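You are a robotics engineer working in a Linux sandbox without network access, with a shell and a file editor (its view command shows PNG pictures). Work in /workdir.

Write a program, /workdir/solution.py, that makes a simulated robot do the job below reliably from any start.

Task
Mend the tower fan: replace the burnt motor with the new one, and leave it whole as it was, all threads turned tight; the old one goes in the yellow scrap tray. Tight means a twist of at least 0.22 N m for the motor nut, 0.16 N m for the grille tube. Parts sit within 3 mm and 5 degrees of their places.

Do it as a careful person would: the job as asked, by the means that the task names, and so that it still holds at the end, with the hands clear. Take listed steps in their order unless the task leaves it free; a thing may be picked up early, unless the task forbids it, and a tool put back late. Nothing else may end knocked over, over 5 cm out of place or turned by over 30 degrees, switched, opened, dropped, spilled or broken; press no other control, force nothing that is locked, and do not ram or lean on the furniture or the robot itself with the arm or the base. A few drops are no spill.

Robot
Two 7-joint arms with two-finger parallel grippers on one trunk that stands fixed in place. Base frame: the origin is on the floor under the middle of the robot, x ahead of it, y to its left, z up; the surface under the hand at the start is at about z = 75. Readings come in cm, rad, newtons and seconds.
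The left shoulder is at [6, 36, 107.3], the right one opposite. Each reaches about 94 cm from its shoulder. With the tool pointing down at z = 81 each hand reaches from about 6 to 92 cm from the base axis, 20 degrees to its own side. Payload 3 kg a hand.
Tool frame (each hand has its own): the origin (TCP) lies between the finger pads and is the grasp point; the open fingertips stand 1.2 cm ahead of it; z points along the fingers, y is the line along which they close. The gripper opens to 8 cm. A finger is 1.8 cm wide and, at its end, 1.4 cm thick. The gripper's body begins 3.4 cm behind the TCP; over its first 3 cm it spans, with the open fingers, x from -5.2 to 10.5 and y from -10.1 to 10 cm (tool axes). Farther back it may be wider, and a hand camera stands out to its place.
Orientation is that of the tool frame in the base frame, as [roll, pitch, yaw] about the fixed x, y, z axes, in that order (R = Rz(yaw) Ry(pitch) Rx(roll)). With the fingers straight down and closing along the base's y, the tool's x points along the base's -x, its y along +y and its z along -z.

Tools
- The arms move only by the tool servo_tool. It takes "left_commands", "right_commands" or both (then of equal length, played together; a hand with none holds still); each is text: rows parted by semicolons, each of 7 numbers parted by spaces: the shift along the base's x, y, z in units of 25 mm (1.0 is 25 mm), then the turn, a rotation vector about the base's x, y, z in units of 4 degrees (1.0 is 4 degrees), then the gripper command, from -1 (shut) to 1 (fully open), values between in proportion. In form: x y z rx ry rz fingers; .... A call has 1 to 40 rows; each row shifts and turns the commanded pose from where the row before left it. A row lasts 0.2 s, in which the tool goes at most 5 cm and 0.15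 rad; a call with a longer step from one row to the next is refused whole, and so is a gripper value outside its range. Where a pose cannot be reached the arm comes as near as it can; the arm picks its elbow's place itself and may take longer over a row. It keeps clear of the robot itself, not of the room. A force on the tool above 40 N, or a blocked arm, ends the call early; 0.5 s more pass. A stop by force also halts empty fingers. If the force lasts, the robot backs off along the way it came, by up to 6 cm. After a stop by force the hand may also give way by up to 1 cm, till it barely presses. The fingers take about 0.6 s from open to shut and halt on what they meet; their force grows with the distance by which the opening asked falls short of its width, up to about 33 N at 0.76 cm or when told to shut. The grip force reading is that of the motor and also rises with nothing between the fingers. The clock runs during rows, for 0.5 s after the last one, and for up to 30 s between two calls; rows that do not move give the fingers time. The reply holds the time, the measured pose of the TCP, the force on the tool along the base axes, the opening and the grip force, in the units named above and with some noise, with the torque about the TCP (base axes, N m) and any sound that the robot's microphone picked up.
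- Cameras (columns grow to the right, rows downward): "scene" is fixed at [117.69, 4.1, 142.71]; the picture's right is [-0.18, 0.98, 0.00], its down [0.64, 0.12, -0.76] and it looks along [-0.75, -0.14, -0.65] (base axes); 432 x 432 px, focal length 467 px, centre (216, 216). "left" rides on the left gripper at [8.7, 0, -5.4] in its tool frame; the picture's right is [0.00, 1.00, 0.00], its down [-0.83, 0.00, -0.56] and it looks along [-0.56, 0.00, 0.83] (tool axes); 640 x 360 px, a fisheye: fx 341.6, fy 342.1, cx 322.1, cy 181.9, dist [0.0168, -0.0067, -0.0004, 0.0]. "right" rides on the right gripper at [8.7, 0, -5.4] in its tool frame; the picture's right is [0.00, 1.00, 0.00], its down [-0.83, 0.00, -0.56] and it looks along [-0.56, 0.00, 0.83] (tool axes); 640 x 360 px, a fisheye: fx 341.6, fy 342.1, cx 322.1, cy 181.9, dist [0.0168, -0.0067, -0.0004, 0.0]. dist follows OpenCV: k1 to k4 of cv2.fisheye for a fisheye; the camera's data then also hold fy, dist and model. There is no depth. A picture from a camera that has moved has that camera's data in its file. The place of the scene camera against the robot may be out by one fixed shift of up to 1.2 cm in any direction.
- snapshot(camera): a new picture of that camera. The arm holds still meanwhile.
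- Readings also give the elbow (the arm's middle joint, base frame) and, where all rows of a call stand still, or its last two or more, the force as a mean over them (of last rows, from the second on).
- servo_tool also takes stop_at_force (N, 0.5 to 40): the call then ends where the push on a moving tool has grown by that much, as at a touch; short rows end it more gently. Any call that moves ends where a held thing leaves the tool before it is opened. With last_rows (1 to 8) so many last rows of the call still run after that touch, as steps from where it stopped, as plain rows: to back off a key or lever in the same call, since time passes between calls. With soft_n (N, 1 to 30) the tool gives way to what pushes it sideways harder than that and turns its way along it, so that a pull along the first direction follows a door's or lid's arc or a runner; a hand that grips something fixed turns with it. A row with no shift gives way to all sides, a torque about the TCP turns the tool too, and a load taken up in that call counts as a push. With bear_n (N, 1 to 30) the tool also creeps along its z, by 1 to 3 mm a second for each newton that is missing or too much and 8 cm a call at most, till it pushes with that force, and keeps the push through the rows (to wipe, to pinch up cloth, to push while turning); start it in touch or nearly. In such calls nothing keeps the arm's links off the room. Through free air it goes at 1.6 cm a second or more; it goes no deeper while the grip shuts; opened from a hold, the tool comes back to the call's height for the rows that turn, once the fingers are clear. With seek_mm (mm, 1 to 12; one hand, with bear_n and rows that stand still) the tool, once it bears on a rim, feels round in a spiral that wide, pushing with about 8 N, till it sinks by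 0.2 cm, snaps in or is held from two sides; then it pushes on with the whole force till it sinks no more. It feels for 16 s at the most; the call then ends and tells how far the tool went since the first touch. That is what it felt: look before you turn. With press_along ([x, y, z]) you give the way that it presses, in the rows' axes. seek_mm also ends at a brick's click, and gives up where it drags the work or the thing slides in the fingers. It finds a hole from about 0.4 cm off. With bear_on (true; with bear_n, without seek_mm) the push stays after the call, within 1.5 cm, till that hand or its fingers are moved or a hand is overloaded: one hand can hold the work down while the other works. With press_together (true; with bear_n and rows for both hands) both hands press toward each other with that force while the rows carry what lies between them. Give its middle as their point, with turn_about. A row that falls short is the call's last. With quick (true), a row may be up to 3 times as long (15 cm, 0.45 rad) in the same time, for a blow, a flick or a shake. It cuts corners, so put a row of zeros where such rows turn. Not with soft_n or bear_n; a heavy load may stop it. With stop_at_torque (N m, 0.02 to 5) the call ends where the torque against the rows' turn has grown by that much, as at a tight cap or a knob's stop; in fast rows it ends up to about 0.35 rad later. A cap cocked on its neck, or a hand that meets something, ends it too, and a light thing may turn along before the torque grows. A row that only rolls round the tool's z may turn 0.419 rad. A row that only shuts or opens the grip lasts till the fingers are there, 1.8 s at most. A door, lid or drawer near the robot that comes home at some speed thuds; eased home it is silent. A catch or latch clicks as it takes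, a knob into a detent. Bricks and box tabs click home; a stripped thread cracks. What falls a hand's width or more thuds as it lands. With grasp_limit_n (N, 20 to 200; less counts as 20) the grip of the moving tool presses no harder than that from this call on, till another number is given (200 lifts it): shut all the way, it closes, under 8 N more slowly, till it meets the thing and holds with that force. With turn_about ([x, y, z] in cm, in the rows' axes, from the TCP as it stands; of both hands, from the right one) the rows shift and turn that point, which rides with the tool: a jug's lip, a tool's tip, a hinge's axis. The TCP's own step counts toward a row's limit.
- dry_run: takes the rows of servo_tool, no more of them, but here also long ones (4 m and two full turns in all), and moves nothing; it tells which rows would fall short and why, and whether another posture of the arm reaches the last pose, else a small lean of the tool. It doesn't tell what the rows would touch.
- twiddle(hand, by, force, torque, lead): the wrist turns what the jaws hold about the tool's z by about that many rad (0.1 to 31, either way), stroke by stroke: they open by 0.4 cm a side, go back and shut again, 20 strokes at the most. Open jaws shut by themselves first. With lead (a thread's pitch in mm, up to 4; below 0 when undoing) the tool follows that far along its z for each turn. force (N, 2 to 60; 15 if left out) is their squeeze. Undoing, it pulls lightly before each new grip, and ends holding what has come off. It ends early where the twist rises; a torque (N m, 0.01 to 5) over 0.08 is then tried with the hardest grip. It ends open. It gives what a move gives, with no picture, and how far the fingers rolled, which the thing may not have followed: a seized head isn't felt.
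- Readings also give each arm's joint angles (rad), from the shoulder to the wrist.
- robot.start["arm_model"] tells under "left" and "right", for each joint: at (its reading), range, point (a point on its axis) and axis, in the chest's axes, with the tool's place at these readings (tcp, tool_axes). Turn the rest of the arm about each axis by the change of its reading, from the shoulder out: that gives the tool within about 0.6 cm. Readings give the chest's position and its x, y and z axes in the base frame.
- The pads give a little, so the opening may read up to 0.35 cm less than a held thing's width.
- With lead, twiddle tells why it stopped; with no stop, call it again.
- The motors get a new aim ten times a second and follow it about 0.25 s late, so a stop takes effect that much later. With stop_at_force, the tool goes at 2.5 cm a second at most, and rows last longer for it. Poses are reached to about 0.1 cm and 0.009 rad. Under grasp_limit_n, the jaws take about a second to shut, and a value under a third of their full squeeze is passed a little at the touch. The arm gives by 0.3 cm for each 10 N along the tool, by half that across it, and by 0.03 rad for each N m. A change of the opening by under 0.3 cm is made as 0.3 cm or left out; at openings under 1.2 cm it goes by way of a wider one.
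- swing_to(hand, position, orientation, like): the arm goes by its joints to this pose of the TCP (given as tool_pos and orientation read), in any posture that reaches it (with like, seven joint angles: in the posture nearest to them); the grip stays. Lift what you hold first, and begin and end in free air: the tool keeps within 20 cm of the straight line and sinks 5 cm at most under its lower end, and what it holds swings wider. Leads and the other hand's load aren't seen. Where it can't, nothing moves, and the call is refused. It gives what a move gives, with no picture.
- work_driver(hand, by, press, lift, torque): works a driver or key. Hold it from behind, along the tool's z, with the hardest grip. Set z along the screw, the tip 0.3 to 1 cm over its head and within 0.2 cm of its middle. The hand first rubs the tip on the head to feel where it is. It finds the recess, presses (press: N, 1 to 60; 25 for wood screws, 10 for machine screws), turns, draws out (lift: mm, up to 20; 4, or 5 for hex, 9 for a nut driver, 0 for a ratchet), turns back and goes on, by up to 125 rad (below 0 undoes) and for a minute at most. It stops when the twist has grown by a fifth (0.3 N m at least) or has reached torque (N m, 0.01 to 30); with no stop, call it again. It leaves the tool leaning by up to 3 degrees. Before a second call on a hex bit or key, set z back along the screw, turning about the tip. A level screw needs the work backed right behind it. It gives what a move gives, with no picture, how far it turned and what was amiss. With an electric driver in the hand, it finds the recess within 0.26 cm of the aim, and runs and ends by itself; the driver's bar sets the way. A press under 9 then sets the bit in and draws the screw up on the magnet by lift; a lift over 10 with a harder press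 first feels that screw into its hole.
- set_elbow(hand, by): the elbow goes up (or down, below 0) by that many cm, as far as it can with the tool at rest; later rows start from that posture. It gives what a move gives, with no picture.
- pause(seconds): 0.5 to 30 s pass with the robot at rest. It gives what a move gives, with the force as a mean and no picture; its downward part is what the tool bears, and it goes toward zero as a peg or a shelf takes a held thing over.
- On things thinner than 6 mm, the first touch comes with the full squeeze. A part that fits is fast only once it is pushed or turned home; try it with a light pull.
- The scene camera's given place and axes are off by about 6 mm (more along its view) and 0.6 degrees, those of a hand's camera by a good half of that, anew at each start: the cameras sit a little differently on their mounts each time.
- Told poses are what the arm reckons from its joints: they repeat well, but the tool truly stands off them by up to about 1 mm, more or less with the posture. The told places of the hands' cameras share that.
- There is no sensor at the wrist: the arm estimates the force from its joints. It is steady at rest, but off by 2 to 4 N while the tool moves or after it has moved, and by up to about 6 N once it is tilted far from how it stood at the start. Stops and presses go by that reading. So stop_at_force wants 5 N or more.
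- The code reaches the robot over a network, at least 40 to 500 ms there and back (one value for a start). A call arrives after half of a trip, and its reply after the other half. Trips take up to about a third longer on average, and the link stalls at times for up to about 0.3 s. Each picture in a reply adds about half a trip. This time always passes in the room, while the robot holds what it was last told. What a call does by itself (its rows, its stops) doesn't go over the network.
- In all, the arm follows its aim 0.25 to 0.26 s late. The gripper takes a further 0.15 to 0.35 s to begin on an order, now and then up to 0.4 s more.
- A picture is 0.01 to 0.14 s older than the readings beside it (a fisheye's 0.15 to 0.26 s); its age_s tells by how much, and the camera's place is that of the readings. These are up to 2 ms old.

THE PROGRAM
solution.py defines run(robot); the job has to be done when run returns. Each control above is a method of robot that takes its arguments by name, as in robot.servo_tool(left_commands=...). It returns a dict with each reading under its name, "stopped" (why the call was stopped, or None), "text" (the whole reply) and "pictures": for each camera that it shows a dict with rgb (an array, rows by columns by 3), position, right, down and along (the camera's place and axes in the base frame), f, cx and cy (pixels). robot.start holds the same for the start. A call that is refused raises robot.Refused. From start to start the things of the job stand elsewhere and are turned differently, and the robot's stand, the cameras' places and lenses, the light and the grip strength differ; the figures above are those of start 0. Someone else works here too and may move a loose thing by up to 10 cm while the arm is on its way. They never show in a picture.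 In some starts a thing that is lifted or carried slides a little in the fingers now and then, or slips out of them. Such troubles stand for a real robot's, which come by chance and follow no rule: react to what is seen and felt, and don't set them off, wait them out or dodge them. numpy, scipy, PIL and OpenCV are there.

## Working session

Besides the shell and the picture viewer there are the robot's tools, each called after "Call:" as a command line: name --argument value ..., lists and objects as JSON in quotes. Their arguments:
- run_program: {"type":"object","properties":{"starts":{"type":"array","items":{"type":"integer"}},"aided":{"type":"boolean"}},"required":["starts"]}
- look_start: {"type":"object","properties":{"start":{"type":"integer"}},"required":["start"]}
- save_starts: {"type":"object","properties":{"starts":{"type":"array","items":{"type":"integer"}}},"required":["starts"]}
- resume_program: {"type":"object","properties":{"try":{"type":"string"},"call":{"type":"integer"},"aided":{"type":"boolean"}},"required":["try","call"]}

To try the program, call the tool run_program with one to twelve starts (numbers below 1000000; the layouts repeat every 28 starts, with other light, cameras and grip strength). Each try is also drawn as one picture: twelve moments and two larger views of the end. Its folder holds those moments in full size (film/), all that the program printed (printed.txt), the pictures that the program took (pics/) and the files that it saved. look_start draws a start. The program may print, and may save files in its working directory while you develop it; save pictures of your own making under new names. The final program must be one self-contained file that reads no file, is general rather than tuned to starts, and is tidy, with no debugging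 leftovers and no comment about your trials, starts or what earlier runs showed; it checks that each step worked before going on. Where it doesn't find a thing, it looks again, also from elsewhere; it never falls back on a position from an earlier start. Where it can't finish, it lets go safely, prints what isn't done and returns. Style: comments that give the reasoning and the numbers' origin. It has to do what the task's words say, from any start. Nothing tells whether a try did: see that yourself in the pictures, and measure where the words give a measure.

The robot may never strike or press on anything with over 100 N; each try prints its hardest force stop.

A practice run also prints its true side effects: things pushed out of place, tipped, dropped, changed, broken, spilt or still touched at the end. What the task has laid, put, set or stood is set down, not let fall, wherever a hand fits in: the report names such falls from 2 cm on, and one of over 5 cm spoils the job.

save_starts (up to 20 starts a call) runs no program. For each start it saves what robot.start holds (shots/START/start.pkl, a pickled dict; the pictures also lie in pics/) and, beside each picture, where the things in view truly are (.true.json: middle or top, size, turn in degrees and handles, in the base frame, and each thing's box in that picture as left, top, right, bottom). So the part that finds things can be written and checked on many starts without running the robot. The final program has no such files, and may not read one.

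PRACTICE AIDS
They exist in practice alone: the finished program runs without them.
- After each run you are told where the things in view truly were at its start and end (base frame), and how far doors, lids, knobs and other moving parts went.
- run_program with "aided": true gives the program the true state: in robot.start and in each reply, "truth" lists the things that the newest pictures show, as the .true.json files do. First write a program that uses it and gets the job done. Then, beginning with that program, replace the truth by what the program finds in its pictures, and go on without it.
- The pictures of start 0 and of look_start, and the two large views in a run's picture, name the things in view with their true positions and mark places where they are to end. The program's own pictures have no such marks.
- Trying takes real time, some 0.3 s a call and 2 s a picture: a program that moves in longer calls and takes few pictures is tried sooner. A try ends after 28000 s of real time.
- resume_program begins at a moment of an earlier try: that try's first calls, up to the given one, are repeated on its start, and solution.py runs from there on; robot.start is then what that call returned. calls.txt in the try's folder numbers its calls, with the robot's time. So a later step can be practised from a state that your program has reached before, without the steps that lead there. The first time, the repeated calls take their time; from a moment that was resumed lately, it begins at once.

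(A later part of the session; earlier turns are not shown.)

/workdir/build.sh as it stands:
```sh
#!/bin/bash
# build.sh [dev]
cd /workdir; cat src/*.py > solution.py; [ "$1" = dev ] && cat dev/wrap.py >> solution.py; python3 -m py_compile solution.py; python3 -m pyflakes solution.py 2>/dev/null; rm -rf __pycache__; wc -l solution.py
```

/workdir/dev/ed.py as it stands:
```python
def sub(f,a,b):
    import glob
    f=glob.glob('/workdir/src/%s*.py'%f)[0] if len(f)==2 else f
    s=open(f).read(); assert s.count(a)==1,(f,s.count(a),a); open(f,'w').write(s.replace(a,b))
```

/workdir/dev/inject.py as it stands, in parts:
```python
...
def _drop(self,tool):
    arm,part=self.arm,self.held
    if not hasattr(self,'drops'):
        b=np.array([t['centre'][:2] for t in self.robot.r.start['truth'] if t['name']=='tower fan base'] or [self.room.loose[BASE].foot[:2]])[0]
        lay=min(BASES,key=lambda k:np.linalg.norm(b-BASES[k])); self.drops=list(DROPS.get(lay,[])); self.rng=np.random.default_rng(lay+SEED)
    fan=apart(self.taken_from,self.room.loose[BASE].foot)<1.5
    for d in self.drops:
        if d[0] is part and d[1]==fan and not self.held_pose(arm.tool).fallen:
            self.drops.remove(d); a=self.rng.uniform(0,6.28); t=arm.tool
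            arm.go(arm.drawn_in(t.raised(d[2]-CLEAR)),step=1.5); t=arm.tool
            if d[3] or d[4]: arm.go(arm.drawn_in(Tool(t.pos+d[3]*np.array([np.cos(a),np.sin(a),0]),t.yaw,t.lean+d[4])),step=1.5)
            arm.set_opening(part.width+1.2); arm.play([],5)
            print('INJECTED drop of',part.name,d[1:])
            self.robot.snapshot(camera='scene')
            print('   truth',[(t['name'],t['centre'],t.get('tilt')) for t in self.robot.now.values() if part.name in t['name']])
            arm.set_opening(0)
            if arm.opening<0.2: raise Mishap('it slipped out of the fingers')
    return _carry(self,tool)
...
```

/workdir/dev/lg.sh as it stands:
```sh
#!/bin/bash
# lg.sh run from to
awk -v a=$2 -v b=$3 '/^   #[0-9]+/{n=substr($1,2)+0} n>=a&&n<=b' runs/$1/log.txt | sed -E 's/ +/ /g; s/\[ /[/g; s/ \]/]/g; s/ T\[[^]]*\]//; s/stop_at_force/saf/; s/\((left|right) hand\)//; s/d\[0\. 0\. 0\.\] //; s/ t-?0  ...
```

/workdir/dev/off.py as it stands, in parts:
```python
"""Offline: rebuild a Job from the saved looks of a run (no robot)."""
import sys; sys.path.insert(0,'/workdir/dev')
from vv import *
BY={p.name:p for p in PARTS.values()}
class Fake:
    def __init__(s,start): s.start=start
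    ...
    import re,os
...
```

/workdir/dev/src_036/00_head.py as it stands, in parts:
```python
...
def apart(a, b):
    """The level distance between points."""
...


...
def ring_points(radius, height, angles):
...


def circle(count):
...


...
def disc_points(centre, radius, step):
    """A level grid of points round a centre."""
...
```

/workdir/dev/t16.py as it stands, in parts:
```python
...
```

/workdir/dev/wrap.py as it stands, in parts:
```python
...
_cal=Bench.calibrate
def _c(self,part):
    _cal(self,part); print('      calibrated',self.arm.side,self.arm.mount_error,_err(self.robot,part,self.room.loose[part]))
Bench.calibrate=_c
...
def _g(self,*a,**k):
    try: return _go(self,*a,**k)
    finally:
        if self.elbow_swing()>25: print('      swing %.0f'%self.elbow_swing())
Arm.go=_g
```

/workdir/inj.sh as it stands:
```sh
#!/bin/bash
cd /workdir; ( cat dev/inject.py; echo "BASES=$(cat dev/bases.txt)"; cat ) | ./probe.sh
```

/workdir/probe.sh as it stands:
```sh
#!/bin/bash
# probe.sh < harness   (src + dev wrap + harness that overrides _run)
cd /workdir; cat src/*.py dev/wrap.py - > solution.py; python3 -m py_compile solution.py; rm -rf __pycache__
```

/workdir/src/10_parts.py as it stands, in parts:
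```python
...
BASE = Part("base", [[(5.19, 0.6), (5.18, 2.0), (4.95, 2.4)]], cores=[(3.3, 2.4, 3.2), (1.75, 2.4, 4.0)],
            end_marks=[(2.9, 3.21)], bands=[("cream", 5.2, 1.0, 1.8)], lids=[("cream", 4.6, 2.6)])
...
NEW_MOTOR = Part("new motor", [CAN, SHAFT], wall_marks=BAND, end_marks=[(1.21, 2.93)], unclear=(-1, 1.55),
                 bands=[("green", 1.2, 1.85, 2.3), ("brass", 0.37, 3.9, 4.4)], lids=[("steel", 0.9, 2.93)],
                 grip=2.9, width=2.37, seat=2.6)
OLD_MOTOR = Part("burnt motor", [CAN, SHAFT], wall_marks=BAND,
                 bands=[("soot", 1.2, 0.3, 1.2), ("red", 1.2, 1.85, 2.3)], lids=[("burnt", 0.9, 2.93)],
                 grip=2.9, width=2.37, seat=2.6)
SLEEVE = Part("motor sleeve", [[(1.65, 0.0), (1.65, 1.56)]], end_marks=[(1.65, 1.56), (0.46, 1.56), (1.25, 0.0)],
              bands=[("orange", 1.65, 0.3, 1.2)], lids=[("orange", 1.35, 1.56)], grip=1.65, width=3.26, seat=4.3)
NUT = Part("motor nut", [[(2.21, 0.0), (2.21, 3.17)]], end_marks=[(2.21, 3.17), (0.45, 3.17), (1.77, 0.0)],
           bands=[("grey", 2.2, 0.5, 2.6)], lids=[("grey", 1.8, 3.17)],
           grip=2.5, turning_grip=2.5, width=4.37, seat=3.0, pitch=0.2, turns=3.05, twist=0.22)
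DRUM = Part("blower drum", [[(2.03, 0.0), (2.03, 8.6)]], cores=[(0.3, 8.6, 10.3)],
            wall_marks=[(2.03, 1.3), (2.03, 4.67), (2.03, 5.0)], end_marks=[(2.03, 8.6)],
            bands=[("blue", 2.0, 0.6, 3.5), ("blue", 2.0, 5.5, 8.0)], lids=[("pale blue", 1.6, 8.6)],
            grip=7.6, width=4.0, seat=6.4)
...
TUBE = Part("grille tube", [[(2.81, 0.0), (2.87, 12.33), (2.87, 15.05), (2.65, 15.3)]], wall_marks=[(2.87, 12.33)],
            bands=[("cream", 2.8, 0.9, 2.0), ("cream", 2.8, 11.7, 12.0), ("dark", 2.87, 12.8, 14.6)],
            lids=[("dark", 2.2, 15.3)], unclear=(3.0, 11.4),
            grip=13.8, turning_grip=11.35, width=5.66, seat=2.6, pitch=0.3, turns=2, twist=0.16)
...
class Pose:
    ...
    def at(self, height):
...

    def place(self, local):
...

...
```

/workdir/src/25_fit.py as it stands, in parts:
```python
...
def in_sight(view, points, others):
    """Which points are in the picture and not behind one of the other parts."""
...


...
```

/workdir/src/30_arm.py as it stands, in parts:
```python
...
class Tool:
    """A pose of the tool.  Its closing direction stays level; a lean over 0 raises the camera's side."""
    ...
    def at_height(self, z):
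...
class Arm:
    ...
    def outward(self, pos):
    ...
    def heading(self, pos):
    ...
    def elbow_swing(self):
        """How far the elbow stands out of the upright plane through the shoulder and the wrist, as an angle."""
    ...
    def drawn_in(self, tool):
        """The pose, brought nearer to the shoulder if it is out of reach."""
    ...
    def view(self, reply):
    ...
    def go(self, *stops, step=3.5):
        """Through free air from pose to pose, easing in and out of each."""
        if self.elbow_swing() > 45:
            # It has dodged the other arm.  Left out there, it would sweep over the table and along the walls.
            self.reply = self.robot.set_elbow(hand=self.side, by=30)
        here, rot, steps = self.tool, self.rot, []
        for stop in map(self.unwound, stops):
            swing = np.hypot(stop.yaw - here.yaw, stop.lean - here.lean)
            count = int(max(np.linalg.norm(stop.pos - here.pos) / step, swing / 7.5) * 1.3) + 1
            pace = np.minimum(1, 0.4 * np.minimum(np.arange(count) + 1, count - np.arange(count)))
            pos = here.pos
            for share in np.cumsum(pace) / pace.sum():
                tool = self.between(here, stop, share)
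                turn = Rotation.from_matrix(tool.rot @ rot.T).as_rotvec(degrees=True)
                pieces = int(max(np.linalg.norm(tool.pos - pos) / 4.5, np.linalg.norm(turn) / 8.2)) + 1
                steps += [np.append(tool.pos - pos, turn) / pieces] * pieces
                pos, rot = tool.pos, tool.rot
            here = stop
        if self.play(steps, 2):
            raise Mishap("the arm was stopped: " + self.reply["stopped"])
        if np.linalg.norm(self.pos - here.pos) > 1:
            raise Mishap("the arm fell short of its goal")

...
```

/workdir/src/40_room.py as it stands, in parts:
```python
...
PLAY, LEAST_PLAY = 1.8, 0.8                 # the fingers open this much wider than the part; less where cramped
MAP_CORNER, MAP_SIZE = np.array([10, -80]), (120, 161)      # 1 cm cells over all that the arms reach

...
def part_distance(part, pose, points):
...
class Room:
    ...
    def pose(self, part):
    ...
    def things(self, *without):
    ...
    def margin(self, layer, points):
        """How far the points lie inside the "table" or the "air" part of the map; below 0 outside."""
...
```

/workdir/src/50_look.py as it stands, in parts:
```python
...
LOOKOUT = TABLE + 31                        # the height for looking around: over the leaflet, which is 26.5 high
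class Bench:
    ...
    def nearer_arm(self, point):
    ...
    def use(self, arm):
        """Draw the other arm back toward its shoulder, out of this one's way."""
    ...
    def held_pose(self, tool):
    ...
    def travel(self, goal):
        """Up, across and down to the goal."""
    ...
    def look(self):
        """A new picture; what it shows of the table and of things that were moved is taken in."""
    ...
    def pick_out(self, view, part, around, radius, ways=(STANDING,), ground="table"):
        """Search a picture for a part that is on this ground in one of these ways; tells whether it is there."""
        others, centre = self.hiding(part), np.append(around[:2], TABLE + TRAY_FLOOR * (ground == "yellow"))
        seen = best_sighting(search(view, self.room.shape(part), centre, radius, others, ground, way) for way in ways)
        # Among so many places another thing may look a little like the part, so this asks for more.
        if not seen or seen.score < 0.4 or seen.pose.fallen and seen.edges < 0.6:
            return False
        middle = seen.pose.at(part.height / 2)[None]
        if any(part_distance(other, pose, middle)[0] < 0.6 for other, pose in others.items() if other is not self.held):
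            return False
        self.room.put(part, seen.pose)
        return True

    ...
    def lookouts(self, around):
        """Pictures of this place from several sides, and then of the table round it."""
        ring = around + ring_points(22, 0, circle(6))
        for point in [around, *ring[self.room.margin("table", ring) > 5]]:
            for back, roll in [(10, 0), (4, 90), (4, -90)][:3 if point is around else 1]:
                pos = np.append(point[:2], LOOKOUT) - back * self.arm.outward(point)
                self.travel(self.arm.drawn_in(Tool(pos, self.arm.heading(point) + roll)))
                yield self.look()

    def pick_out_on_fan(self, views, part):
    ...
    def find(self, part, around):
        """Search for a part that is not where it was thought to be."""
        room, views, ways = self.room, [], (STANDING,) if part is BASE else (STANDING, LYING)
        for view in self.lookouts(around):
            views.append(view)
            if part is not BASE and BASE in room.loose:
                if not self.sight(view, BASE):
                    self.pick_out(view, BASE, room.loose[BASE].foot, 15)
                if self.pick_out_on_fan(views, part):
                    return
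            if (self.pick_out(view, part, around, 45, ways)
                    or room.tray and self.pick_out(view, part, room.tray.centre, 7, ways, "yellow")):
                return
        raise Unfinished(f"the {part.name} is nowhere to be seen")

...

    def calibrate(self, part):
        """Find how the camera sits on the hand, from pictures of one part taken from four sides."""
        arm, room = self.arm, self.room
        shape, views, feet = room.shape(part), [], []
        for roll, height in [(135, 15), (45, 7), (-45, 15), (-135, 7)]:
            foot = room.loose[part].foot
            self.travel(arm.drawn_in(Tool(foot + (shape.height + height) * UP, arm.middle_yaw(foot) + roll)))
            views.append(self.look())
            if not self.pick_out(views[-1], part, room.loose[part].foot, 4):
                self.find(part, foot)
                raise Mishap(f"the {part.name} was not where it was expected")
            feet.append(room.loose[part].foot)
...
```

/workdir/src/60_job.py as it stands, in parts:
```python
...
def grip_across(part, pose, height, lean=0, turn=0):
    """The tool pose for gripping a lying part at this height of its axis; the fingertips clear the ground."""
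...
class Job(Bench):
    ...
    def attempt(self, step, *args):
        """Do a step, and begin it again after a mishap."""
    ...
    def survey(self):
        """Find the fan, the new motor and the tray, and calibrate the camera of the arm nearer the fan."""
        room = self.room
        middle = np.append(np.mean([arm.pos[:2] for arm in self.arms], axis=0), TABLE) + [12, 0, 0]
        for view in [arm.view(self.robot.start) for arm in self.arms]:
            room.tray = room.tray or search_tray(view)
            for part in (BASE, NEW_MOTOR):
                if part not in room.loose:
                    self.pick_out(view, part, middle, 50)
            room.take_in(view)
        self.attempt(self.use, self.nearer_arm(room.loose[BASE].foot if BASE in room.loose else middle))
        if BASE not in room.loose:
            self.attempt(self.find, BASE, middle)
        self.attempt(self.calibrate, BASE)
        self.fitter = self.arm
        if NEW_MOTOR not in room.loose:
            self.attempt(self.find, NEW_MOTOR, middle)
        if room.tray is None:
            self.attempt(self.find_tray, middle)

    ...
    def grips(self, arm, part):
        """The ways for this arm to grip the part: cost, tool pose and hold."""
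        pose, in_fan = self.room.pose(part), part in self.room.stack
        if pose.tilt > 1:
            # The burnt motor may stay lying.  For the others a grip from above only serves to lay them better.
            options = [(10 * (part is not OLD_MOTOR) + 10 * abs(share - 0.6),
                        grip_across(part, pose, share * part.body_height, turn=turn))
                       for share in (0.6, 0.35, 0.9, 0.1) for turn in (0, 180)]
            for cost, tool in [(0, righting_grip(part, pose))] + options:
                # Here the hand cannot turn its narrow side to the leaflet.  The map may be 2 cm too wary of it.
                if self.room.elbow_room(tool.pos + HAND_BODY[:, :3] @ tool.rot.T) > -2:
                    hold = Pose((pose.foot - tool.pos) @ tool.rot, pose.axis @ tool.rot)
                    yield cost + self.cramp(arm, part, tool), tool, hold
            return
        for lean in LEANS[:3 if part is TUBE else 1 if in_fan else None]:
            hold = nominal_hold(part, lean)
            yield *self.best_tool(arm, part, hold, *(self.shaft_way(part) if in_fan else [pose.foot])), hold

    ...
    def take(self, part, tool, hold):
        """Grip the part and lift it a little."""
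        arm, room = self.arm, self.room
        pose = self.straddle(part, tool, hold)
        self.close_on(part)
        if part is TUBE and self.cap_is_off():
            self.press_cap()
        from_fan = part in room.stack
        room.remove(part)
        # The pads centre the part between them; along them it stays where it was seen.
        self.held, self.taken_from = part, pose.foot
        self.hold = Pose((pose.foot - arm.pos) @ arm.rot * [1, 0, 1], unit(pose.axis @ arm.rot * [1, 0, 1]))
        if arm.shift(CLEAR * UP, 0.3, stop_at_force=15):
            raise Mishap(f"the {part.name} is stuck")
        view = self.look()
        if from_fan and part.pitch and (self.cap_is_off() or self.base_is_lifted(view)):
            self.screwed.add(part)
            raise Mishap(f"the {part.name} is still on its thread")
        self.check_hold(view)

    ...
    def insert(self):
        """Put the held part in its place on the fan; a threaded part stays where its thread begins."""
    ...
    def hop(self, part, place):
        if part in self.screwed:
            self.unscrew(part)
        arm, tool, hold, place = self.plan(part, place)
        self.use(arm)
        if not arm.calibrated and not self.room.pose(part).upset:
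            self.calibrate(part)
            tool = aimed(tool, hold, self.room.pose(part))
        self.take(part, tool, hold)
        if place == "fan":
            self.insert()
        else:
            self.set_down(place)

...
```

```bash
cd /workdir && python3 - <<'E'
import sys; sys.path.insert(0,'dev')
from ed import sub
sub('30','self.elbow_swing() > 45:','self.elbow_swing() > 55:')
sub('30','''            # It has dodged the other arm.  Left out there, it would sweep over the table and along the walls.
''','''            # Only dodging the other arm swings it so far.  Left out there, it would sweep into things.
''')
sub('40','MAP_CORNER, MAP_SIZE = np.array([10, -80]), (120, 161)      #','MAP_CORNER, MAP_SIZE = np.array([10, -100]), (120, 201)     #')
sub('50','''        middle = seen.pose.at(part.height / 2)[None]
        if any(part_distance(other, pose, middle)[0] < 0.6 for other, pose in others.items() if other is not self.held):
            return False
''','''        core = seen.pose.place(np.vstack([ring_points(part.radius / 2, share * part.height, circle(6))
                                          for share in (0.25, 0.5, 0.75)]))
        middle = core.mean(0, keepdims=True)
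        if in_sight(view, core, others).mean() < 0.6 or any(
                part_distance(other, pose, middle)[0] < 0.6 for other, pose in others.items() if other is not self.held):
            return False
''')
sub('50','''        """Pictures of this place from several sides, and then of the table round it."""
        ring = around + ring_points(22, 0, circle(6))
        for point in [around, *ring[self.room.margin("table", ring) > 5]]:
            for back, roll in [(10, 0), (4, 90), (4, -90)][:3 if point is around else 1]:
                pos = np.append(point[:2], LOOKOUT) - back * self.arm.outward(point)
                self.travel(self.arm.drawn_in(Tool(pos, self.arm.heading(point) + roll)))
                yield self.look()
''','''        """Pictures of this place from three sides, and then of the rest of the table, from near to far."""
        def look_at(point, back, roll):
            pos = np.append(point[:2], LOOKOUT) - back * self.arm.outward(point)
            self.travel(self.arm.drawn_in(Tool(pos, self.arm.heading(point) + roll)))
            return self.look()

        for back, roll in [(10, 0), (4, 90), (4, -90)]:
            yield look_at(around, back, roll)
        for point in sorted(disc_points(around, 100, 22), key=lambda point: apart(point, around))[1:]:
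            # Each picture extends the map, so a point is only judged when its turn comes.
            arm = self.arm if self.held or apart(point, self.arm.shoulder) < 75 else self.nearer_arm(point)
            if (40 < apart(point, arm.shoulder) < 90 and self.room.margin("table", point) > 0
                    and self.room.margin("air", point) > 10):
                self.use(arm)
                yield look_at(point, 10, 0)
''')
sub('50','self.pick_out(view, part, around, 45, ways)','self.pick_out(view, part, view.tool_pos, 50, ways)')
sub('50','''    def calibrate(self, part):
        """Find how the camera sits on the hand, from pictures of one part taken from four sides."""
        arm, room = self.arm, self.room
''','''    def calibrate(self, arm, part):
        """Find how the camera sits on the hand, from pictures of one part taken from four sides."""
        room = self.room
        self.use(arm)
''')
sub('60','''        self.attempt(self.calibrate, BASE)
        self.fitter = self.arm
''','''        self.fitter = self.nearer_arm(room.loose[BASE].foot)
        self.attempt(self.calibrate, self.fitter, BASE)
''')
sub('60','            self.calibrate(part)\n','            self.calibrate(arm, part)\n')
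sub('60','''        arm, room = self.arm, self.room
        feet = [foot''','''        arm, room = self.fitter, self.room
        self.use(arm)
        feet = [foot''')
sub('60','''            options = [(10 * (part is not OLD_MOTOR) + 10 * abs(share - 0.6),
                        grip_across(part, pose, share * part.body_height, turn=turn))
                       for share in (0.6, 0.35, 0.9, 0.1) for turn in (0, 180)]
''','''            options = [(10 * (part is not OLD_MOTOR) + 10 * abs(share - 0.6) + lean / 3,
                        grip_across(part, pose, share * part.body_height, lean, turn))
                       for share, lean, turn in product((0.6, 0.35, 0.9, 0.1), (0, 20, 40), (0, 180))]
''')
s=open('dev/wrap.py').read()
s=s.replace("def _c(self,part):\n    _cal(self,part)","def _c(self,arm,part):\n    _cal(self,arm,part)").replace("elbow_swing()>25","elbow_swing()>40")
open('dev/wrap.py','w').write(s)
E
./build.sh dev; python3 dev/t16.py; cat dev/t19.py
```

```text
1917 solution.py
0 - {'base': [74.3, -12.9], 'new ': [50.6, 11.9]} | 1 T {'base': [74.4, 5.1], 'new ': [68.3, 20.3]}
2 T {'base': [74.1, 12.4], 'new ': [64.1, 0.8]} | 3 T {'base': [76.9, 12.8], 'new ': [63.1, 12.1]}
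4 T {'base': [73.6, 18.1], 'new ': [65.1, 27.4]} | 5 T {'base': [78.1, 14.2], 'new ': [69.2, 2.9]}
6 T {'base': [74.5, 11.0], 'new ': [60.6, -18.5]} | 7 T {'base': [75.8, 12.3], 'new ': [85.2, 1.2]}
8 T {'base': [78.9, 10.1], 'new ': [61.8, -7.5]} | 9 T {'base': [79.2, 10.2], 'new ': [78.4, -5.8]}
10 T {'base': [66.2, 14.4], 'new ': [88.3, 4.4]} | 11 T {'base': [72.8, 6.3], 'new ': [59.8, -0.3]}
12 T {'base': [74.9, 8.4], 'new ': [65.1, 13.7]} | 13 T {'base': [66.4, 15.8], 'new ': [76.6, 27.2]}
14 T {'base': [62.6, -15.4], 'new ': [52.2, -11.8]} | 15 - {'base': [74.8, -13.9], 'new ': [59.6, -2.8]}
16 T {'base': [77.8, -2.6], 'new ': [77.1, 9.5]} | 17 T {'base': [78.6, 15.6], 'new ': [69.0, -3.8]}
18 T {'base': [73.7, 16.9], 'new ': [64.3, 3.7]} | 19 T {'base': [69.9, 6.1], 'new ': [68.5, -5.8]}
20 T {'base': [82.1, 29.6], 'new ': [75.1, 14.4]} | 21 T {'base': [75.5, 5.6], 'new ': [62.8, -11.1]}
22 T {'base': [77.7, -13.3], 'new ': [46.0, 6.7]} | 23 T {'base': [76.2, 15.5], 'new ': [88.9, 8.9]}
24 T {'base': [79.3, 27.0], 'new ': [66.3, 6.6]} | 25 T {'base': [70.3, 10.6], 'new ': [55.3, 7.7]}
26 T {'base': [73.4, 24.6], 'new ': [84.0, 16.2]} | 27 T {'base': [73.4, 9.2], 'new ': [63.5, 23.1]}
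28 - {'base': [74.0, -13.2], 'new ': [50.5, 11.1]} | 29 T {'base': [74.3, 4.4], 'new ': [68.2, 19.9]}
30 T {'base': [74.7, 11.5], 'new ': [64.7, -0.3]} | 31 T {'base': [76.3, 13.4], 'new ': [62.7, 12.7]}
32 T {'base': [74.3, 18.0], 'new ': [65.9, 27.4]} | 33 T {'base': [77.0, 14.4], 'new ': [68.0, 3.1]}
34 T {'base': [74.1, 10.9], 'new ': [60.1, -18.6]} | 35 T {'base': [76.8, 12.0], 'new ': [85.3, 1.4]}
36 T {'base': [79.1, 10.0], 'new ': [61.9, -7.6]} | 37 T {'base': [79.1, 10.5], 'new ': [78.2, -5.3]}
38 T {'base': [66.2, 15.1], 'new ': [88.0, 5.3]} | 39 T {'base': [72.8, 6.6], 'new ': [59.8, 0.2]}
import sys; sys.path.insert(0,'/workdir/dev')
from off import *
def drag(job,part):
    room,pose=job.room,job.room.pose(part); middle, choices = part.lowest(pose) + 1.6 * UP, []
    for arm, turn, skew, way in product(job.arms, (-90, 90), (0, -15, 15), ring_points(4, 0, circle(12))):
        tools = [Tool(middle + share * way, pose.heading + turn + skew) for share in (0, 0.5, 1)]
        gaps = [min(room.gaps(tool.pos[None], 0, part).min(), room.margin("table", tool.pos), 6) for tool in tools]
        cost = sum(room.crowding(arm, tool, part, part.height) for tool in tools) - 10 * sum(gaps)
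        choices.append((cost + abs(skew)+ 20 * (arm is not job.arm), arm.side, skew, tools[0], way, room.elbow_room(tools[0].pos + HAND_BODY[:, :3] @ tools[0].rot.T)))
    print('  drag',min(choices,key=lambda c:c[0]))
def plan(job,part,place):
    t0=time.time()
    try: a,t,h,p=job.plan(part,place); print('  plan',a.side,t,h,p,'%.1fs'%(time.time()-t0)); print('  landing',job.landing(a,part,h,p))
    except Cramped as e: print('  ',e); drag(job,part)
for run,n,part,place in [('037_start0',158,OLD_MOTOR,'tray'),('037_start1',160,OLD_MOTOR,'tray'),('037_start2',147,SLEEVE,'table'),('037_start4',167,OLD_MOTOR,'tray'),('036_start12',139,SLEEVE,'table')]:
    job,d=rebuild('runs/'+run,n)
    if part in job.room.stack:
        job.pick_out(d['view'],part,job.room.loose[BASE].foot,45,(STANDING,LYING))
    print(run,job.room.pose(part)); plan(job,part,place)
```

```bash
cd /workdir && python3 - <<'E'
s=open('dev/inject.py').read()
s=s.replace("            if d[3] or d[4]:","""            if len(d)>5:
                g=np.array([*d[5],0.]); hi=92+t.pos[2]-self.held_pose(t).foot[2]
                arm.go(arm.drawn_in(t.at_height(hi))); arm.go(arm.drawn_in(Tool(g+[0,0,hi],arm.heading(g)+d[3],d[4])),arm.drawn_in(Tool(g+[0,0,75+d[2]+part.grip],arm.heading(g)+d[3],d[4])))
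            elif d[3] or d[4]:""")
open('dev/inject.py','w').write(s)
E
./inj.sh <<'E'
SEED=0; O,N,S,U,D,T=OLD_MOTOR,NEW_MOTOR,SLEEVE,NUT,DRUM,TUBE
DROPS={7:[(O,1,3,0,35,(80,72))], 3:[(N,0,3,30,35,(72,-38))], 4:[(O,1,3,-30,35,(86,55))], 0:[(O,1,4.5,1.2,0),(N,0,4.5,0,35)], 9:[(O,1,3,7,0)], 12:[(U,1,3,0,45,(60,45))], 16:[(S,1,3,0,45,(58,-25))], 18:[(D,1,2,0,35,(60,50))]}
E
```

```text
(no output)
```

Call:
run_program --starts '[7,3,4,0,9,12,16,18]' --aided true

```text
start 7: the program ran to its end; ended at 712 s after 380 calls; force stops 0; side effects: none; picture: runs/042_start7/film.png
truly, at the start (base frame, cm): tower fan base middle [76.5, 12.2, 77.0], turned -33.0 degrees; new motor middle [85.0, 1.5, 77.4], turned 45.0 degrees; blower drum middle [76.5, 12.2, 86.5], turned -33.0 degrees; grille tube middle [76.5, 12.2, 84.2], turned -33.0 degrees; top cap middle [76.5, 12.2, 91.5], turned -33.0 degrees; yellow scrap tray top [77.6, -12.9, 75.4], turned -110.0 degrees; yellow scrap tray middle [77.6, -12.9, 76.7], turned -110.0 degrees
truly, at the end (base frame, cm): tower fan base middle [76.3, 12.3, 77.0], turned -41.0 degrees; blower drum middle [76.3, 12.3, 86.5], turned -40.0 degrees; grille tube middle [76.3, 12.3, 84.2], turned 97.0 degrees; top cap middle [76.3, 12.3, 91.5], turned 97.0 degrees; burnt motor middle [76.7, -10.8, 76.6], turned -109.0 degrees; yellow scrap tray top [77.6, -12.9, 75.4], turned -110.0 degrees
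[149] INJECTED drop of burnt motor (1, 3, 0, 35, (80, 72))
[151] again: it slipped out of the fingers
[166] again: the burnt motor slid in the fingers
[379] The fan is mended.
[380] REAL 1209 s, cpu 34 s, calls 380, pics 71

start 3: the program ran to its end; ended at 445 s after 186 calls; force stops 0; side effects: tf motor on the floor; picture: runs/042_start3/film.png
truly, at the start (base frame, cm): tower fan base middle [77.0, 13.6, 77.0], turned -151.0 degrees; new motor middle [63.4, 12.8, 77.4], turned 68.0 degrees; blower drum middle [77.0, 13.6, 86.5], turned -151.0 degrees; grille tube middle [77.0, 13.6, 84.2], turned -151.0 degrees; top cap middle [77.0, 13.6, 91.5], turned -151.0 degrees; yellow scrap tray top [59.5, -8.2, 75.4], turned -170.0 degrees; yellow scrap tray middle [59.5, -8.2, 76.7], turned -170.0 degrees
truly, at the end (base frame, cm): tower fan base middle [77.0, 13.2, 77.0], turned -150.0 degrees; new motor middle [44.5, 7.3, 1.2], turned -170.0 degrees; motor sleeve middle [56.1, 18.0, 75.8], turned -154.0 degrees; blower drum middle [80.1, 36.1, 80.1], turned -132.0 degrees; motor nut middle [70.1, 4.0, 76.6], turned 71.0 degrees; grille tube middle [68.1, 28.1, 81.6], turned 17.0 degrees; top cap middle [68.1, 28.1, 88.9], turned 17.0 degrees; burnt motor middle [58.6, -8.0, 77.8], turned 158.0 degrees; yellow scrap tray top [59.5, -8.2, 75.4], turned -170.0 degrees
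[166] INJECTED drop of new motor (0, 3, 30, 35, (72, -38))
[168] again: it slipped out of the fingers
[185] Not done: fitting the new motor, and all that follows it (Unfinished('the new motor is nowhere to be seen')).
[186] REAL 802 s, cpu 93 s, calls 186, pics 41

start 4: the program ran to its end; ended at 408 s after 176 calls; force stops 0; side effects: tf burnt on the floor; tf burnt was dropped, not set down; picture: runs/042_start4/film.png
truly, at the start (base frame, cm): tower fan base middle [73.5, 18.3, 77.0], turned -117.0 degrees; new motor middle [65.1, 27.5, 77.4], turned 106.0 degrees; blower drum middle [73.5, 18.3, 86.5], turned -117.0 degrees; grille tube middle [73.5, 18.3, 84.2], turned -117.0 degrees; top cap middle [73.5, 18.3, 91.5], turned -117.0 degrees; yellow scrap tray top [66.0, -9.6, 75.4], turned -107.0 degrees; yellow scrap tray middle [66.0, -9.6, 76.7], turned -107.0 degrees
truly, at the end (base frame, cm): tower fan base middle [74.0, 18.2, 77.0], turned -109.0 degrees; new motor middle [65.1, 27.5, 77.4], turned 106.0 degrees; motor sleeve middle [43.9, 12.0, 75.8], turned -127.0 degrees; blower drum middle [78.0, 34.1, 80.1], turned -97.0 degrees; motor nut middle [54.0, -2.0, 76.6], turned -63.0 degrees; grille tube middle [57.9, 12.1, 81.6], turned 34.0 degrees; top cap middle [57.9, 12.1, 88.9], turned 35.0 degrees; yellow scrap tray top [66.0, -9.6, 75.4], turned -107.0 degrees
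[151] INJECTED drop of burnt motor (1, 3, -30, 35, (86, 55))
[153] again: it slipped out of the fingers
[175] Not done: putting the burnt motor in the tray, and all that follows it (Unfinished('the burnt motor is nowhere to be seen')).
[176] REAL 696 s, cpu 46 s, calls 176, pics 39

start 0: the program ran to its end; ended at 724 s after 376 calls; force stops 0; side effects: none; picture: runs/042_start0/film.png
truly, at the start (base frame, cm): tower fan base middle [74.4, -12.4, 77.0], turned 161.0 degrees; new motor middle [50.3, 11.0, 77.4], turned 161.0 degrees; blower drum middle [74.4, -12.4, 86.5], turned 161.0 degrees; grille tube middle [74.4, -12.4, 84.2], turned 161.0 degrees; top cap middle [74.4, -12.4, 91.5], turned 161.0 degrees; yellow scrap tray top [45.3, -7.2, 75.4], turned -153.0 degrees; tower fan leaflet middle [61.6, -33.8, 88.3], turned 173.0 degrees
truly, at the end (base frame, cm): tower fan base middle [74.6, -12.4, 77.0], turned 153.0 degrees; new motor middle [74.5, -12.4, 80.0], turned -177.0 degrees; blower drum middle [74.5, -12.4, 86.5], turned 154.0 degrees; grille tube middle [74.6, -12.4, 84.2], turned -24.0 degrees; top cap middle [74.6, -12.4, 91.5], turned -25.0 degrees; burnt motor middle [45.5, -6.7, 76.6], turned 21.0 degrees; yellow scrap tray top [45.3, -7.2, 75.4], turned -153.0 degrees; tower fan leaflet middle [61.6, -33.8, 88.3], turned 173.0 degrees; yellow scrap tray middle [45.3, -7.2, 76.7], turned -153.0 degrees
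[148] INJECTED drop of burnt motor (1, 4.5, 1.2, 0)
[150] again: it slipped out of the fingers
[155] again: the hand has no room at the burnt motor
[200] INJECTED drop of new motor (0, 4.5, 0, 35)
[202] again: it slipped out of the fingers
[375] The fan is mended.
[376] REAL 1192 s, cpu 37 s, calls 376, pics 71

start 9: the program ran to its end; ended at 336 s after 175 calls; force stops 0; side effects: none; picture: runs/042_start9/film.png
truly, at the start (base frame, cm): tower fan base middle [79.2, 10.6, 77.0], turned -96.0 degrees; new motor middle [78.3, -5.4, 77.4], turned -17.0 degrees; blower drum middle [79.2, 10.6, 86.5], turned -96.0 degrees; grille tube middle [79.2, 10.6, 84.2], turned -96.0 degrees; top cap middle [79.2, 10.6, 91.5], turned -96.0 degrees; yellow scrap tray top [79.8, -19.7, 75.4], turned -121.0 degrees; yellow scrap tray middle [79.8, -19.7, 76.7], turned -121.0 degrees
truly, at the end (base frame, cm): tower fan base middle [79.1, 10.2, 77.0], turned -96.0 degrees; new motor middle [78.3, -5.4, 77.4], turned -17.0 degrees; motor sleeve middle [62.0, -2.0, 75.8], turned -110.0 degrees; blower drum middle [74.1, 26.1, 80.1], turned -85.0 degrees; motor nut middle [66.0, -10.1, 76.6], turned 102.0 degrees; grille tube middle [62.1, 12.2, 81.6], turned 55.0 degrees; top cap middle [62.1, 12.2, 88.8], turned 55.0 degrees; burnt motor middle [81.6, 3.0, 76.2], turned -158.0 degrees; yellow scrap tray top [79.8, -19.7, 75.4], turned -121.0 degrees
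[151] INJECTED drop of burnt motor (1, 3, 7, 0)
[153] again: it slipped out of the fingers
[157] again: the hand has no room at the burnt motor
[172] again: the hand has no room at the burnt motor
[174] Not done: putting the burnt motor in the tray, and all that follows it (Unfinished('no hand gets at the burnt motor')).
[175] REAL 603 s, cpu 15 s, calls 175, pics 34

start 12: the program ran to its end; ended at 351 s after 142 calls; force stops 0; side effects: tf nut on the floor; picture: runs/042_start12/film.png
truly, at the start (base frame, cm): tower fan base middle [74.6, 8.4, 77.0], turned -57.0 degrees; new motor middle [64.9, 13.6, 77.4], turned -34.0 degrees; blower drum middle [74.6, 8.4, 86.5], turned -57.0 degrees; grille tube middle [74.6, 8.4, 84.2], turned -57.0 degrees; top cap middle [74.6, 8.4, 91.5], turned -57.0 degrees; yellow scrap tray top [54.7, -5.3, 75.4], turned -142.0 degrees; yellow scrap tray middle [54.7, -5.3, 76.7], turned -142.0 degrees
truly, at the end (base frame, cm): tower fan base middle [74.9, 8.2, 77.0], turned -55.0 degrees; new motor middle [64.9, 13.6, 77.4], turned -34.0 degrees; motor sleeve middle [74.9, 8.2, 80.1], turned -55.0 degrees; blower drum middle [52.0, 10.1, 80.1], turned -63.0 degrees; motor nut middle [14.1, 35.5, 1.6], turned 69.0 degrees; grille tube middle [79.9, 24.0, 81.6], turned 87.0 degrees; top cap middle [79.9, 24.0, 88.8], turned 88.0 degrees; burnt motor middle [74.9, 8.2, 80.0], turned -55.0 degrees; yellow scrap tray top [54.7, -5.3, 75.4], turned -142.0 degrees
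[117] INJECTED drop of motor nut (1, 3, 0, 45, (60, 45))
[119] again: it slipped out of the fingers
[141] Not done: taking off the motor nut, and all that follows it (Unfinished('the motor nut is nowhere to be seen')).
[142] REAL 638 s, cpu 44 s, calls 142, pics 29

start 16: the program ran to its end; ended at 468 s after 204 calls; force stops 0; side effects: tf sleeve on the floor; picture: runs/042_start16/film.png
truly, at the start (base frame, cm): tower fan base middle [78.0, -2.5, 77.0], turned -122.0 degrees; new motor middle [77.2, 9.4, 77.4], turned 179.0 degrees; blower drum middle [78.0, -2.5, 86.5], turned -122.0 degrees; grille tube middle [78.0, -2.5, 84.2], turned -122.0 degrees; top cap middle [78.0, -2.5, 91.5], turned -122.0 degrees; yellow scrap tray top [71.9, -23.9, 75.4], turned -72.0 degrees; yellow scrap tray middle [71.9, -23.9, 76.7], turned -72.0 degrees
truly, at the end (base frame, cm): tower fan base middle [76.2, -3.5, 77.0], turned -117.0 degrees; new motor middle [77.2, 9.4, 77.4], turned 179.0 degrees; blower drum middle [62.2, -10.0, 80.1], turned -113.0 degrees; motor nut middle [60.1, -25.9, 76.6], turned 42.0 degrees; grille tube middle [62.0, 5.9, 81.6], turned 79.0 degrees; top cap middle [62.0, 5.9, 88.8], turned 77.0 degrees; burnt motor middle [76.2, -3.5, 80.0], turned -117.0 degrees; yellow scrap tray top [71.9, -23.9, 75.4], turned -72.0 degrees
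[9] bringing the fan within reach
[22] again: the fan did not come along
[37] again: the fan did not come along
[178] INJECTED drop of motor sleeve (1, 3, 0, 45, (58, -25))
[180] again: it slipped out of the fingers
[203] Not done: taking off the motor sleeve, and all that follows it (Unfinished('the motor sleeve is nowhere to be seen')).
[204] REAL 798 s, cpu 32 s, calls 204, pics 41

start 18: the program ran to its end; ended at 752 s after 382 calls; force stops 0; side effects: none; picture: runs/042_start18/film.png
truly, at the start (base frame, cm): tower fan base middle [73.7, 17.0, 77.0], turned -120.0 degrees; new motor middle [64.3, 3.9, 77.4], turned -88.0 degrees; blower drum middle [73.7, 17.0, 86.5], turned -120.0 degrees; grille tube middle [73.7, 17.0, 84.2], turned -120.0 degrees; top cap middle [73.7, 17.0, 91.5], turned -120.0 degrees; yellow scrap tray top [78.7, -1.5, 75.4], turned -119.0 degrees; yellow scrap tray middle [78.7, -1.5, 76.7], turned -119.0 degrees
truly, at the end (base frame, cm): tower fan base middle [74.8, 18.1, 77.0], turned -124.0 degrees; blower drum middle [74.8, 18.1, 86.5], turned -20.0 degrees; grille tube middle [74.8, 18.1, 84.2], turned 38.0 degrees; top cap middle [74.8, 18.1, 91.5], turned 38.0 degrees; burnt motor middle [78.8, -1.8, 77.8], turned -150.0 degrees; yellow scrap tray top [78.7, -1.5, 75.4], turned -119.0 degrees
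[68] INJECTED drop of blower drum (1, 2, 0, 35, (60, 50))
[70] again: it slipped out of the fingers
[93] again: the blower drum has been moved
[381] The fan is mended.
[382] REAL 1236 s, cpu 24 s, calls 382, pics 73
```

```bash
cd /workdir && dev/lg.sh 042_start16 9 55 200; echo; dev/lg.sh 042_start9 151 175 200
```

```text
 #9 look TRAY [72.15 -23.45 75.]
 calibrated right [0.57 -0.17 -0.4 -0.12 -0.42 -0.03] err[-0.08 0.02 0.] tilt0 yaw-122.0
bringing the fan within reach
 #10 33s(1) r n1 -> [77.34 -2.65 99.95] y-65.0 l0.2 F[0.4 0.4 0.1] w7.50 E[34 -22 118] 
 #11 38s(4) r n20 d[0.58 0.17 -3.95] t90 -> [77.92 -2.47 95.95] y24.8 l0.0 F[1.8 2.1 1.1] w7.50 E[34 -23 117] 
 #12 look 
 sight base [77.91 -2.46 75.] e0.99 c0.95 err[-0.09 0.04 0.] tilt0 yaw-122.0
 sight grille tube [77.94 -2.45 77.64] e1.00 c0.95 err[-0.06 0.05 0.04] tilt0 yaw-122.0
 #13 40s(1) r n3 d[0.02 0.02 0.05] -> [77.93 -2.48 96.03] y25.3 l0.0 F[0.7 2.2 0.9] w7.50 E[34 -23 117] 
 #14 43s(2) r n11 d[0.01 0.03 -4.59] -> [77.96 -2.46 91.45] y25.3 l0.0 F[2.1 0.2 1.4] w7.50 E[35 -23 116] saf=8 
 #15 44s(4) r n1 -> [77.95 -2.44 91.47] y25.3 l0.0 F[1.9 0.8 1.3] w5.63 E[35 -23 116] 
 #16 46s(5) r n6 d[0. 0. 0.7] -> [77.94 -2.48 91.83] y25.3 l0.1 F[1.4 1.4 -5.3] w5.63 E[35 -23 116] 
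 #17 49s(7) r n7 d[-1.99 -1.01 0.] -> [76.24 -3.37 92.84] y25.3 l-1.0 F[2. 3.7 6.7] w5.63 E[33 -23 121] saf=12 heard: pop
 #18 52s(11) r n14 d[0. 0. -1.47] -> [76.41 -3.34 92.12] y25.3 l-1.4 F[5.7 3.3 14.7] w5.63 E[33 -23 120] saf=10 
 #19 56s(13) r n12 -> [76.4 -3.29 92.08] y25.4 l-1.5 F[6.4 3.2 20.] w5.63 E[33 -23 120] bear_n=20 
 #20 58s(6) r n1 -> [76.43 -3.27 92.05] y25.3 l-1.6 F[0. 2. 0.2] w7.43 E[33 -23 120] 
 #21 60s(2) r n7 d[0. 0. 5.25] -> [75.97 -3.49 95.65] y25.3 l0.1 F[-0.6 2. -1.3] w7.43 E[33 -23 122] 
 #22 look 
 sight base [77.66 -2.69 75.] e0.93 c0.97 err[-0.14 0.01 0.] tilt0 yaw-122.0
 sight grille tube [77.7 -2.71 77.77] e0.97 c0.92 err[-0.1 -0.01 0.17] tilt0 yaw-122.0
again: the fan did not come along
 #23 62s(1) r n1 -> [75.97 -3.5 95.65] y25.3 l0.1 F[-0.6 1.9 -1.4] w8.00 E[33 -23 122] 
 #24 64s(2) r n9 d[0. 0. 7.] -> [75.96 -3.51 102.68] y25.3 l0.1 F[-2. 0.6 1.] w8.00 E[32 -24 122] 
 #25 66s(1) r n1 -> [75.96 -3.51 102.68] y25.3 l0.1 F[-2.2 0.9 1.3] w7.50 E[32 -24 122] 
 #26 68s(2) r n6 d[1.7 0.82 -6.68] -> [77.71 -2.67 95.98] y24.8 l-0.3 F[1.2 0.5 1.6] w7.50 E[34 -23 118] 
 #27 look 
 sight base [77.66 -2.7 75.] e0.98 c0.96 err[-0.14 -0. 0.] tilt0 yaw-122.0
 sight grille tube [77.7 -2.71 77.75] e0.97 c0.95 err[-0.1 -0.01 0.15] tilt0 yaw-122.0
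 #28 70s(1) r n3 d[-0.01 -0.04 0.02] -> [77.72 -2.66 95.98] y24.8 l0.4 F[1.6 0.1 0.9] w7.50 E[34 -23 117] 
 #29 72s(2) r n10 d[-0.02 -0.05 -4.43] -> [77.67 -2.79 91.51] y24.8 l0.4 F[-0.6 0.4 0.] w7.50 E[34 -23 117] saf=8 
 #30 74s(3) r n1 -> [77.65 -2.75 91.54] y24.8 l0.4 F[-1.4 0.9 -0.1] w5.68 E[34 -22 117] 
 #31 76s(5) r n6 d[0. 0. 0.7] -> [77.66 -2.83 92.27] y24.8 l0.4 F[-0.9 1.8 -1.4] w5.68 E[34 -23 117] 
 #32 78s(5) r n6 d[-1.74 -0.78 0.] -> [76.1 -3.5 92.66] y24.8 l-0.4 F[3.7 4.2 6.3] w5.68 E[33 -23 121] saf=12 
 #33 82s(9) r n12 d[0. 0. -1.22] -> [76.03 -3.51 91.91] y24.8 l0.0 F[3.2 2.8 11.7] w5.63 E[33 -23 120] saf=10 
 #34 85s(9) r n12 -> [76.15 -3.31 91.73] y24.8 l-0.4 F[3.5 5.5 19.4] w5.63 E[33 -23 120] bear_n=20 heard: snap
 #35 86s(4) r n1 -> [76.14 -3.3 91.73] y24.8 l-0.3 F[-0.7 2.2 1.1] w7.43 E[33 -23 120] 
 #36 89s(2) r n7 d[0. 0. 5.57] -> [75.93 -3.62 95.97] y24.8 l0.0 F[0. 2.7 -0.5] w7.43 E[32 -23 122] 
 #37 look 
 sight base [77.45 -2.66 75.] e0.95 c0.97 err[-0.05 0.04 0.] tilt0 yaw-120.0
 sight grille tube [77.48 -2.64 77.63] e0.98 c0.92 err[-0.02 0.06 0.03] tilt0 yaw-120.0
again: the fan did not come along
 #38 91s(1) r n1 -> [75.93 -3.62 95.96] y24.8 l0.0 F[0.1 2.7 -0.4] w8.00 E[32 -23 122] 
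 #39 93s(2) r n9 d[0. 0. 7.] -> [75.94 -3.6 102.96] y24.8 l0.3 F[-1.1 0.7 2.] w8.00 E[32 -24 122] 
 #40 94s(1) r n1 -> [75.93 -3.6 102.95] y24.8 l0.3 F[-1.2 0.7 2.2] w7.50 E[32 -24 122] 
 #41 96s(2) r n6 d[1.52 0.94 -6.95] -> [77.41 -2.65 96.06] y24.8 l0.0 F[1.1 -1.2 0.1] w7.50 E[34 -23 118] 
 #42 look 
 sight base [77.45 -2.66 75.] e0.95 c0.95 err[-0.05 0.04 0.] tilt0 yaw-120.0
 sight grille tube [77.48 -2.64 77.63] e0.98 c0.94 err[-0.02 0.06 0.03] tilt0 yaw-120.0
 #43 98s(1) r n3 d[0.07 0.01 -0.06] -> [77.54 -2.61 95.97] y25.3 l0.0 F[-0.3 0.2 1.2] w7.50 E[34 -23 118] 
 #44 102s(2) r n11 d[-0.06 -0.03 -4.54] -> [77.43 -2.65 91.49] y25.3 l0.0 F[0.3 1.7 0.8] w7.50 E[34 -23 117] saf=8 
 #45 104s(4) r n1 -> [77.44 -2.67 91.5] y25.3 l0.0 F[0.7 1.6 0.5] w5.63 E[34 -23 117] 
 #46 106s(4) r n6 d[0. 0. 0.7] -> [77.43 -2.66 91.99] y25.3 l0.0 F[0.8 3.6 -7.] w5.63 E[34 -23 117] 
 #47 107s(5) r n6 d[-1.53 -0.82 0.] -> [75.86 -3.47 92.1] y25.3 l0.0 F[-0.6 3.4 -6.9] w5.63 E[33 -23 121] saf=12 
 #48 110s(5) r n7 d[0. 0. -0.7] -> [75.88 -3.41 91.49] y25.3 l0.0 F[-0.4 2.4 -5.1] w5.63 E[33 -23 120] saf=10 
 #49 113s(9) r n12 -> [75.97 -3.37 91.52] y25.3 l-0.4 F[-5.5 -0.4 12.9] w5.63 E[33 -23 120] bear_n=20 
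 #50 115s(4) r n1 -> [75.99 -3.39 91.44] y25.3 l-0.5 F[0.8 0.8 -0.7] w7.43 E[33 -23 120] 
 #51 117s(2) r n7 d[0. 0. 5.86] -> [75.87 -3.45 96.14] y25.3 l-0.1 F[-0.8 -0.1 -1.3] w7.43 E[32 -23 122] 
 #52 look 
 sight base [75.93 -3.44 75.] e0.97 c0.96 err[-0.07 0.06 0.] tilt0 yaw-120.0
 sight grille tube [75.96 -3.42 77.62] e0.97 c0.91 err[-0.04 0.08 0.02] tilt0 yaw-120.0
taking off the grille tube
 #53 118s(1) r n1 -> [75.87 -3.45 96.13] y25.3 l-0.1 F[-0.8 -0.1 -1.2] w7.43 E[32 -23 122] 
 #54 120s(1) r n3 d[0.06 0.01 -0.13] -> [75.91 -3.45 96.05] y25.3 l-0.1 F[-1.6 0.3 0.2] w7.43 E[33 -24 122] 
 #55 look 
 sight base [75.96 -3.41 75.] e0.97 c0.96 err[-0.04 0.09 0.] tilt0 yaw-120.0
 sight grille tube [75.99 -3.4 77.61] e0.97 c0.91 err[-0.01 0.1 0.01] tilt0 yaw-120.0

 #151 291s(1) l n5 -> [80.3 6.47 83.51] y-19.3 l-0.1 F[0.3 1.4 1.4] w3.55 E[36 24 111] 
INJECTED drop of burnt motor (1, 3, 7, 0)
 truth [('burnt motor', [81.6, 3.0, 76.2], 90)]
 #153 293s(1) l n1 -> [80.3 6.47 83.51] y-19.3 l-0.1 F[0.1 1.4 1.4] w0.00 E[36 24 111] 
again: it slipped out of the fingers
 #154 293s(1) l n1 -> [80.31 6.47 83.52] y-19.3 l-0.1 F[0.2 1.3 1.4] w0.00 E[36 24 111] 
 #155 295s(1) l n1 -> [80.31 6.47 83.52] y-19.3 l-0.1 F[0.3 1.4 1.4] w4.22 E[36 24 111] 
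 #156 298s(3) l n13 d[-9.35 3.71 22.48] t-2 -> [70.93 10.21 105.97] y-21.5 l0.2 F[1.2 -0.9 1.2] w4.22 E[27 29 131] 
 #157 look 
 sight base [79.06 10.09 75.] e1.00 c0.98 err[-0.04 -0.11 0.] tilt0 yaw-96.0
again: the hand has no room at the burnt motor
 #158 303s(3) l n1 -> [70.94 10.2 105.96] y-21.5 l0.2 F[1.2 -1. 1.1] w5.99 E[27 29 131] 
 #159 304s(1) l n1 -> [70.94 10.2 105.95] y-21.5 l0.2 F[1.2 -0.9 1.1] w5.99 E[27 29 131] 
 #160 308s(3) l n15 d[1.02 -10.4 -24.68] t23 -> [71.99 -0.24 81.27] y0.9 l0.1 F[0.3 0.1 0.8] w5.99 E[33 22 118] 
 #161 look 
 sight motor nut [71.97 -0.2 75.] e0.92 c0.99 err[-0.03 -0.1 0.] tilt0 yaw141.0
 #162 310s(1) l n3 d[-0.02 0.04 0.] -> [72.04 -0.15 81.31] y1.4 l-0.3 F[0.9 0.8 0.2] w5.99 E[33 22 118] 
 #163 312s(2) l n9 d[-0.07 -0.05 -3.81] -> [71.89 -0.28 77.44] y1.4 l-0.3 F[1.1 0.2 1.9] w5.99 E[34 21 116] saf=8 
 #164 314s(2) l n1 -> [71.89 -0.28 77.45] y1.4 l-0.3 F[1. 0.2 1.9] w4.37 E[34 21 116] 
 #165 316s(3) l n7 d[0. 0. 1.6] -> [71.92 -0.28 79.13] y1.4 l-0.3 F[2.2 0.5 -1.3] w4.37 E[33 21 117] saf=15 
 #166 look 
 held motor nut slide 0.00 best other e0.63 c0.95 nominal err[-0.01 -0.12 -0.16] tilt0 yaw140.0
 #167 319s(5) l n9 d[-5.99 -9.67 -0.08] t-39 -> [65.89 -9.99 79.02] y-37.3 l-0.3 F[0.1 1. 0.] w4.37 E[32 19 117] 
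 #168 look 
 held motor nut slide 0.00 best other e0.61 c0.99 nominal err[-0.01 -0.04 -0.15] tilt0 yaw102.0
 #169 320s(2) l n3 d[0. 0. -0.87] -> [65.88 -9.97 78.12] y-37.3 l-0.3 F[0.1 0.1 2.4] w4.37 E[32 18 116] saf=8 
 #170 323s(4) l n13 d[0. 0. -1.37] -> [65.92 -9.97 77.45] y-37.3 l-0.3 F[1.4 0.8 2.] w4.37 E[32 18 116] saf=5 stopped in row 11 : FORCE
 #171 325s(1) l n1 -> [65.91 -9.98 77.44] y-37.3 l-0.3 F[1.4 0.6 1.6] w6.14 E[32 18 116] 
 #172 327s(2) l n6 d[0. 0. 3.83] -> [65.9 -9.94 81.26] y-37.3 l-0.3 F[1.1 0.4 -1.] w6.14 E[32 19 118] 
again: the hand has no room at the burnt motor
 #173 328s(1) l n1 -> [65.91 -9.93 81.25] y-37.3 l-0.3 F[0.6 -0.7 0.2] w7.96 E[32 19 118] 
 #174 330s(3) l n9 d[0. 0. 7.] -> [65.89 -9.92 88.3] y-37.3 l-0.3 F[2.3 -1.2 -0.3] w7.96 E[31 20 121] 
Not done: putting the burnt motor in the tray, and all that follows it (Unfinished('no hand gets at the burnt motor')).
 #175 336s(5) l n25 d[-23.9 39.79 26.01] t28 -> [41.98 29.81 114.32] y-9.8 l-0.1 F[0.8 -1.4 0.4] w7.96 E[-5 39 138] 
REAL 603 s, cpu 15 s, calls 175, pics 34
```

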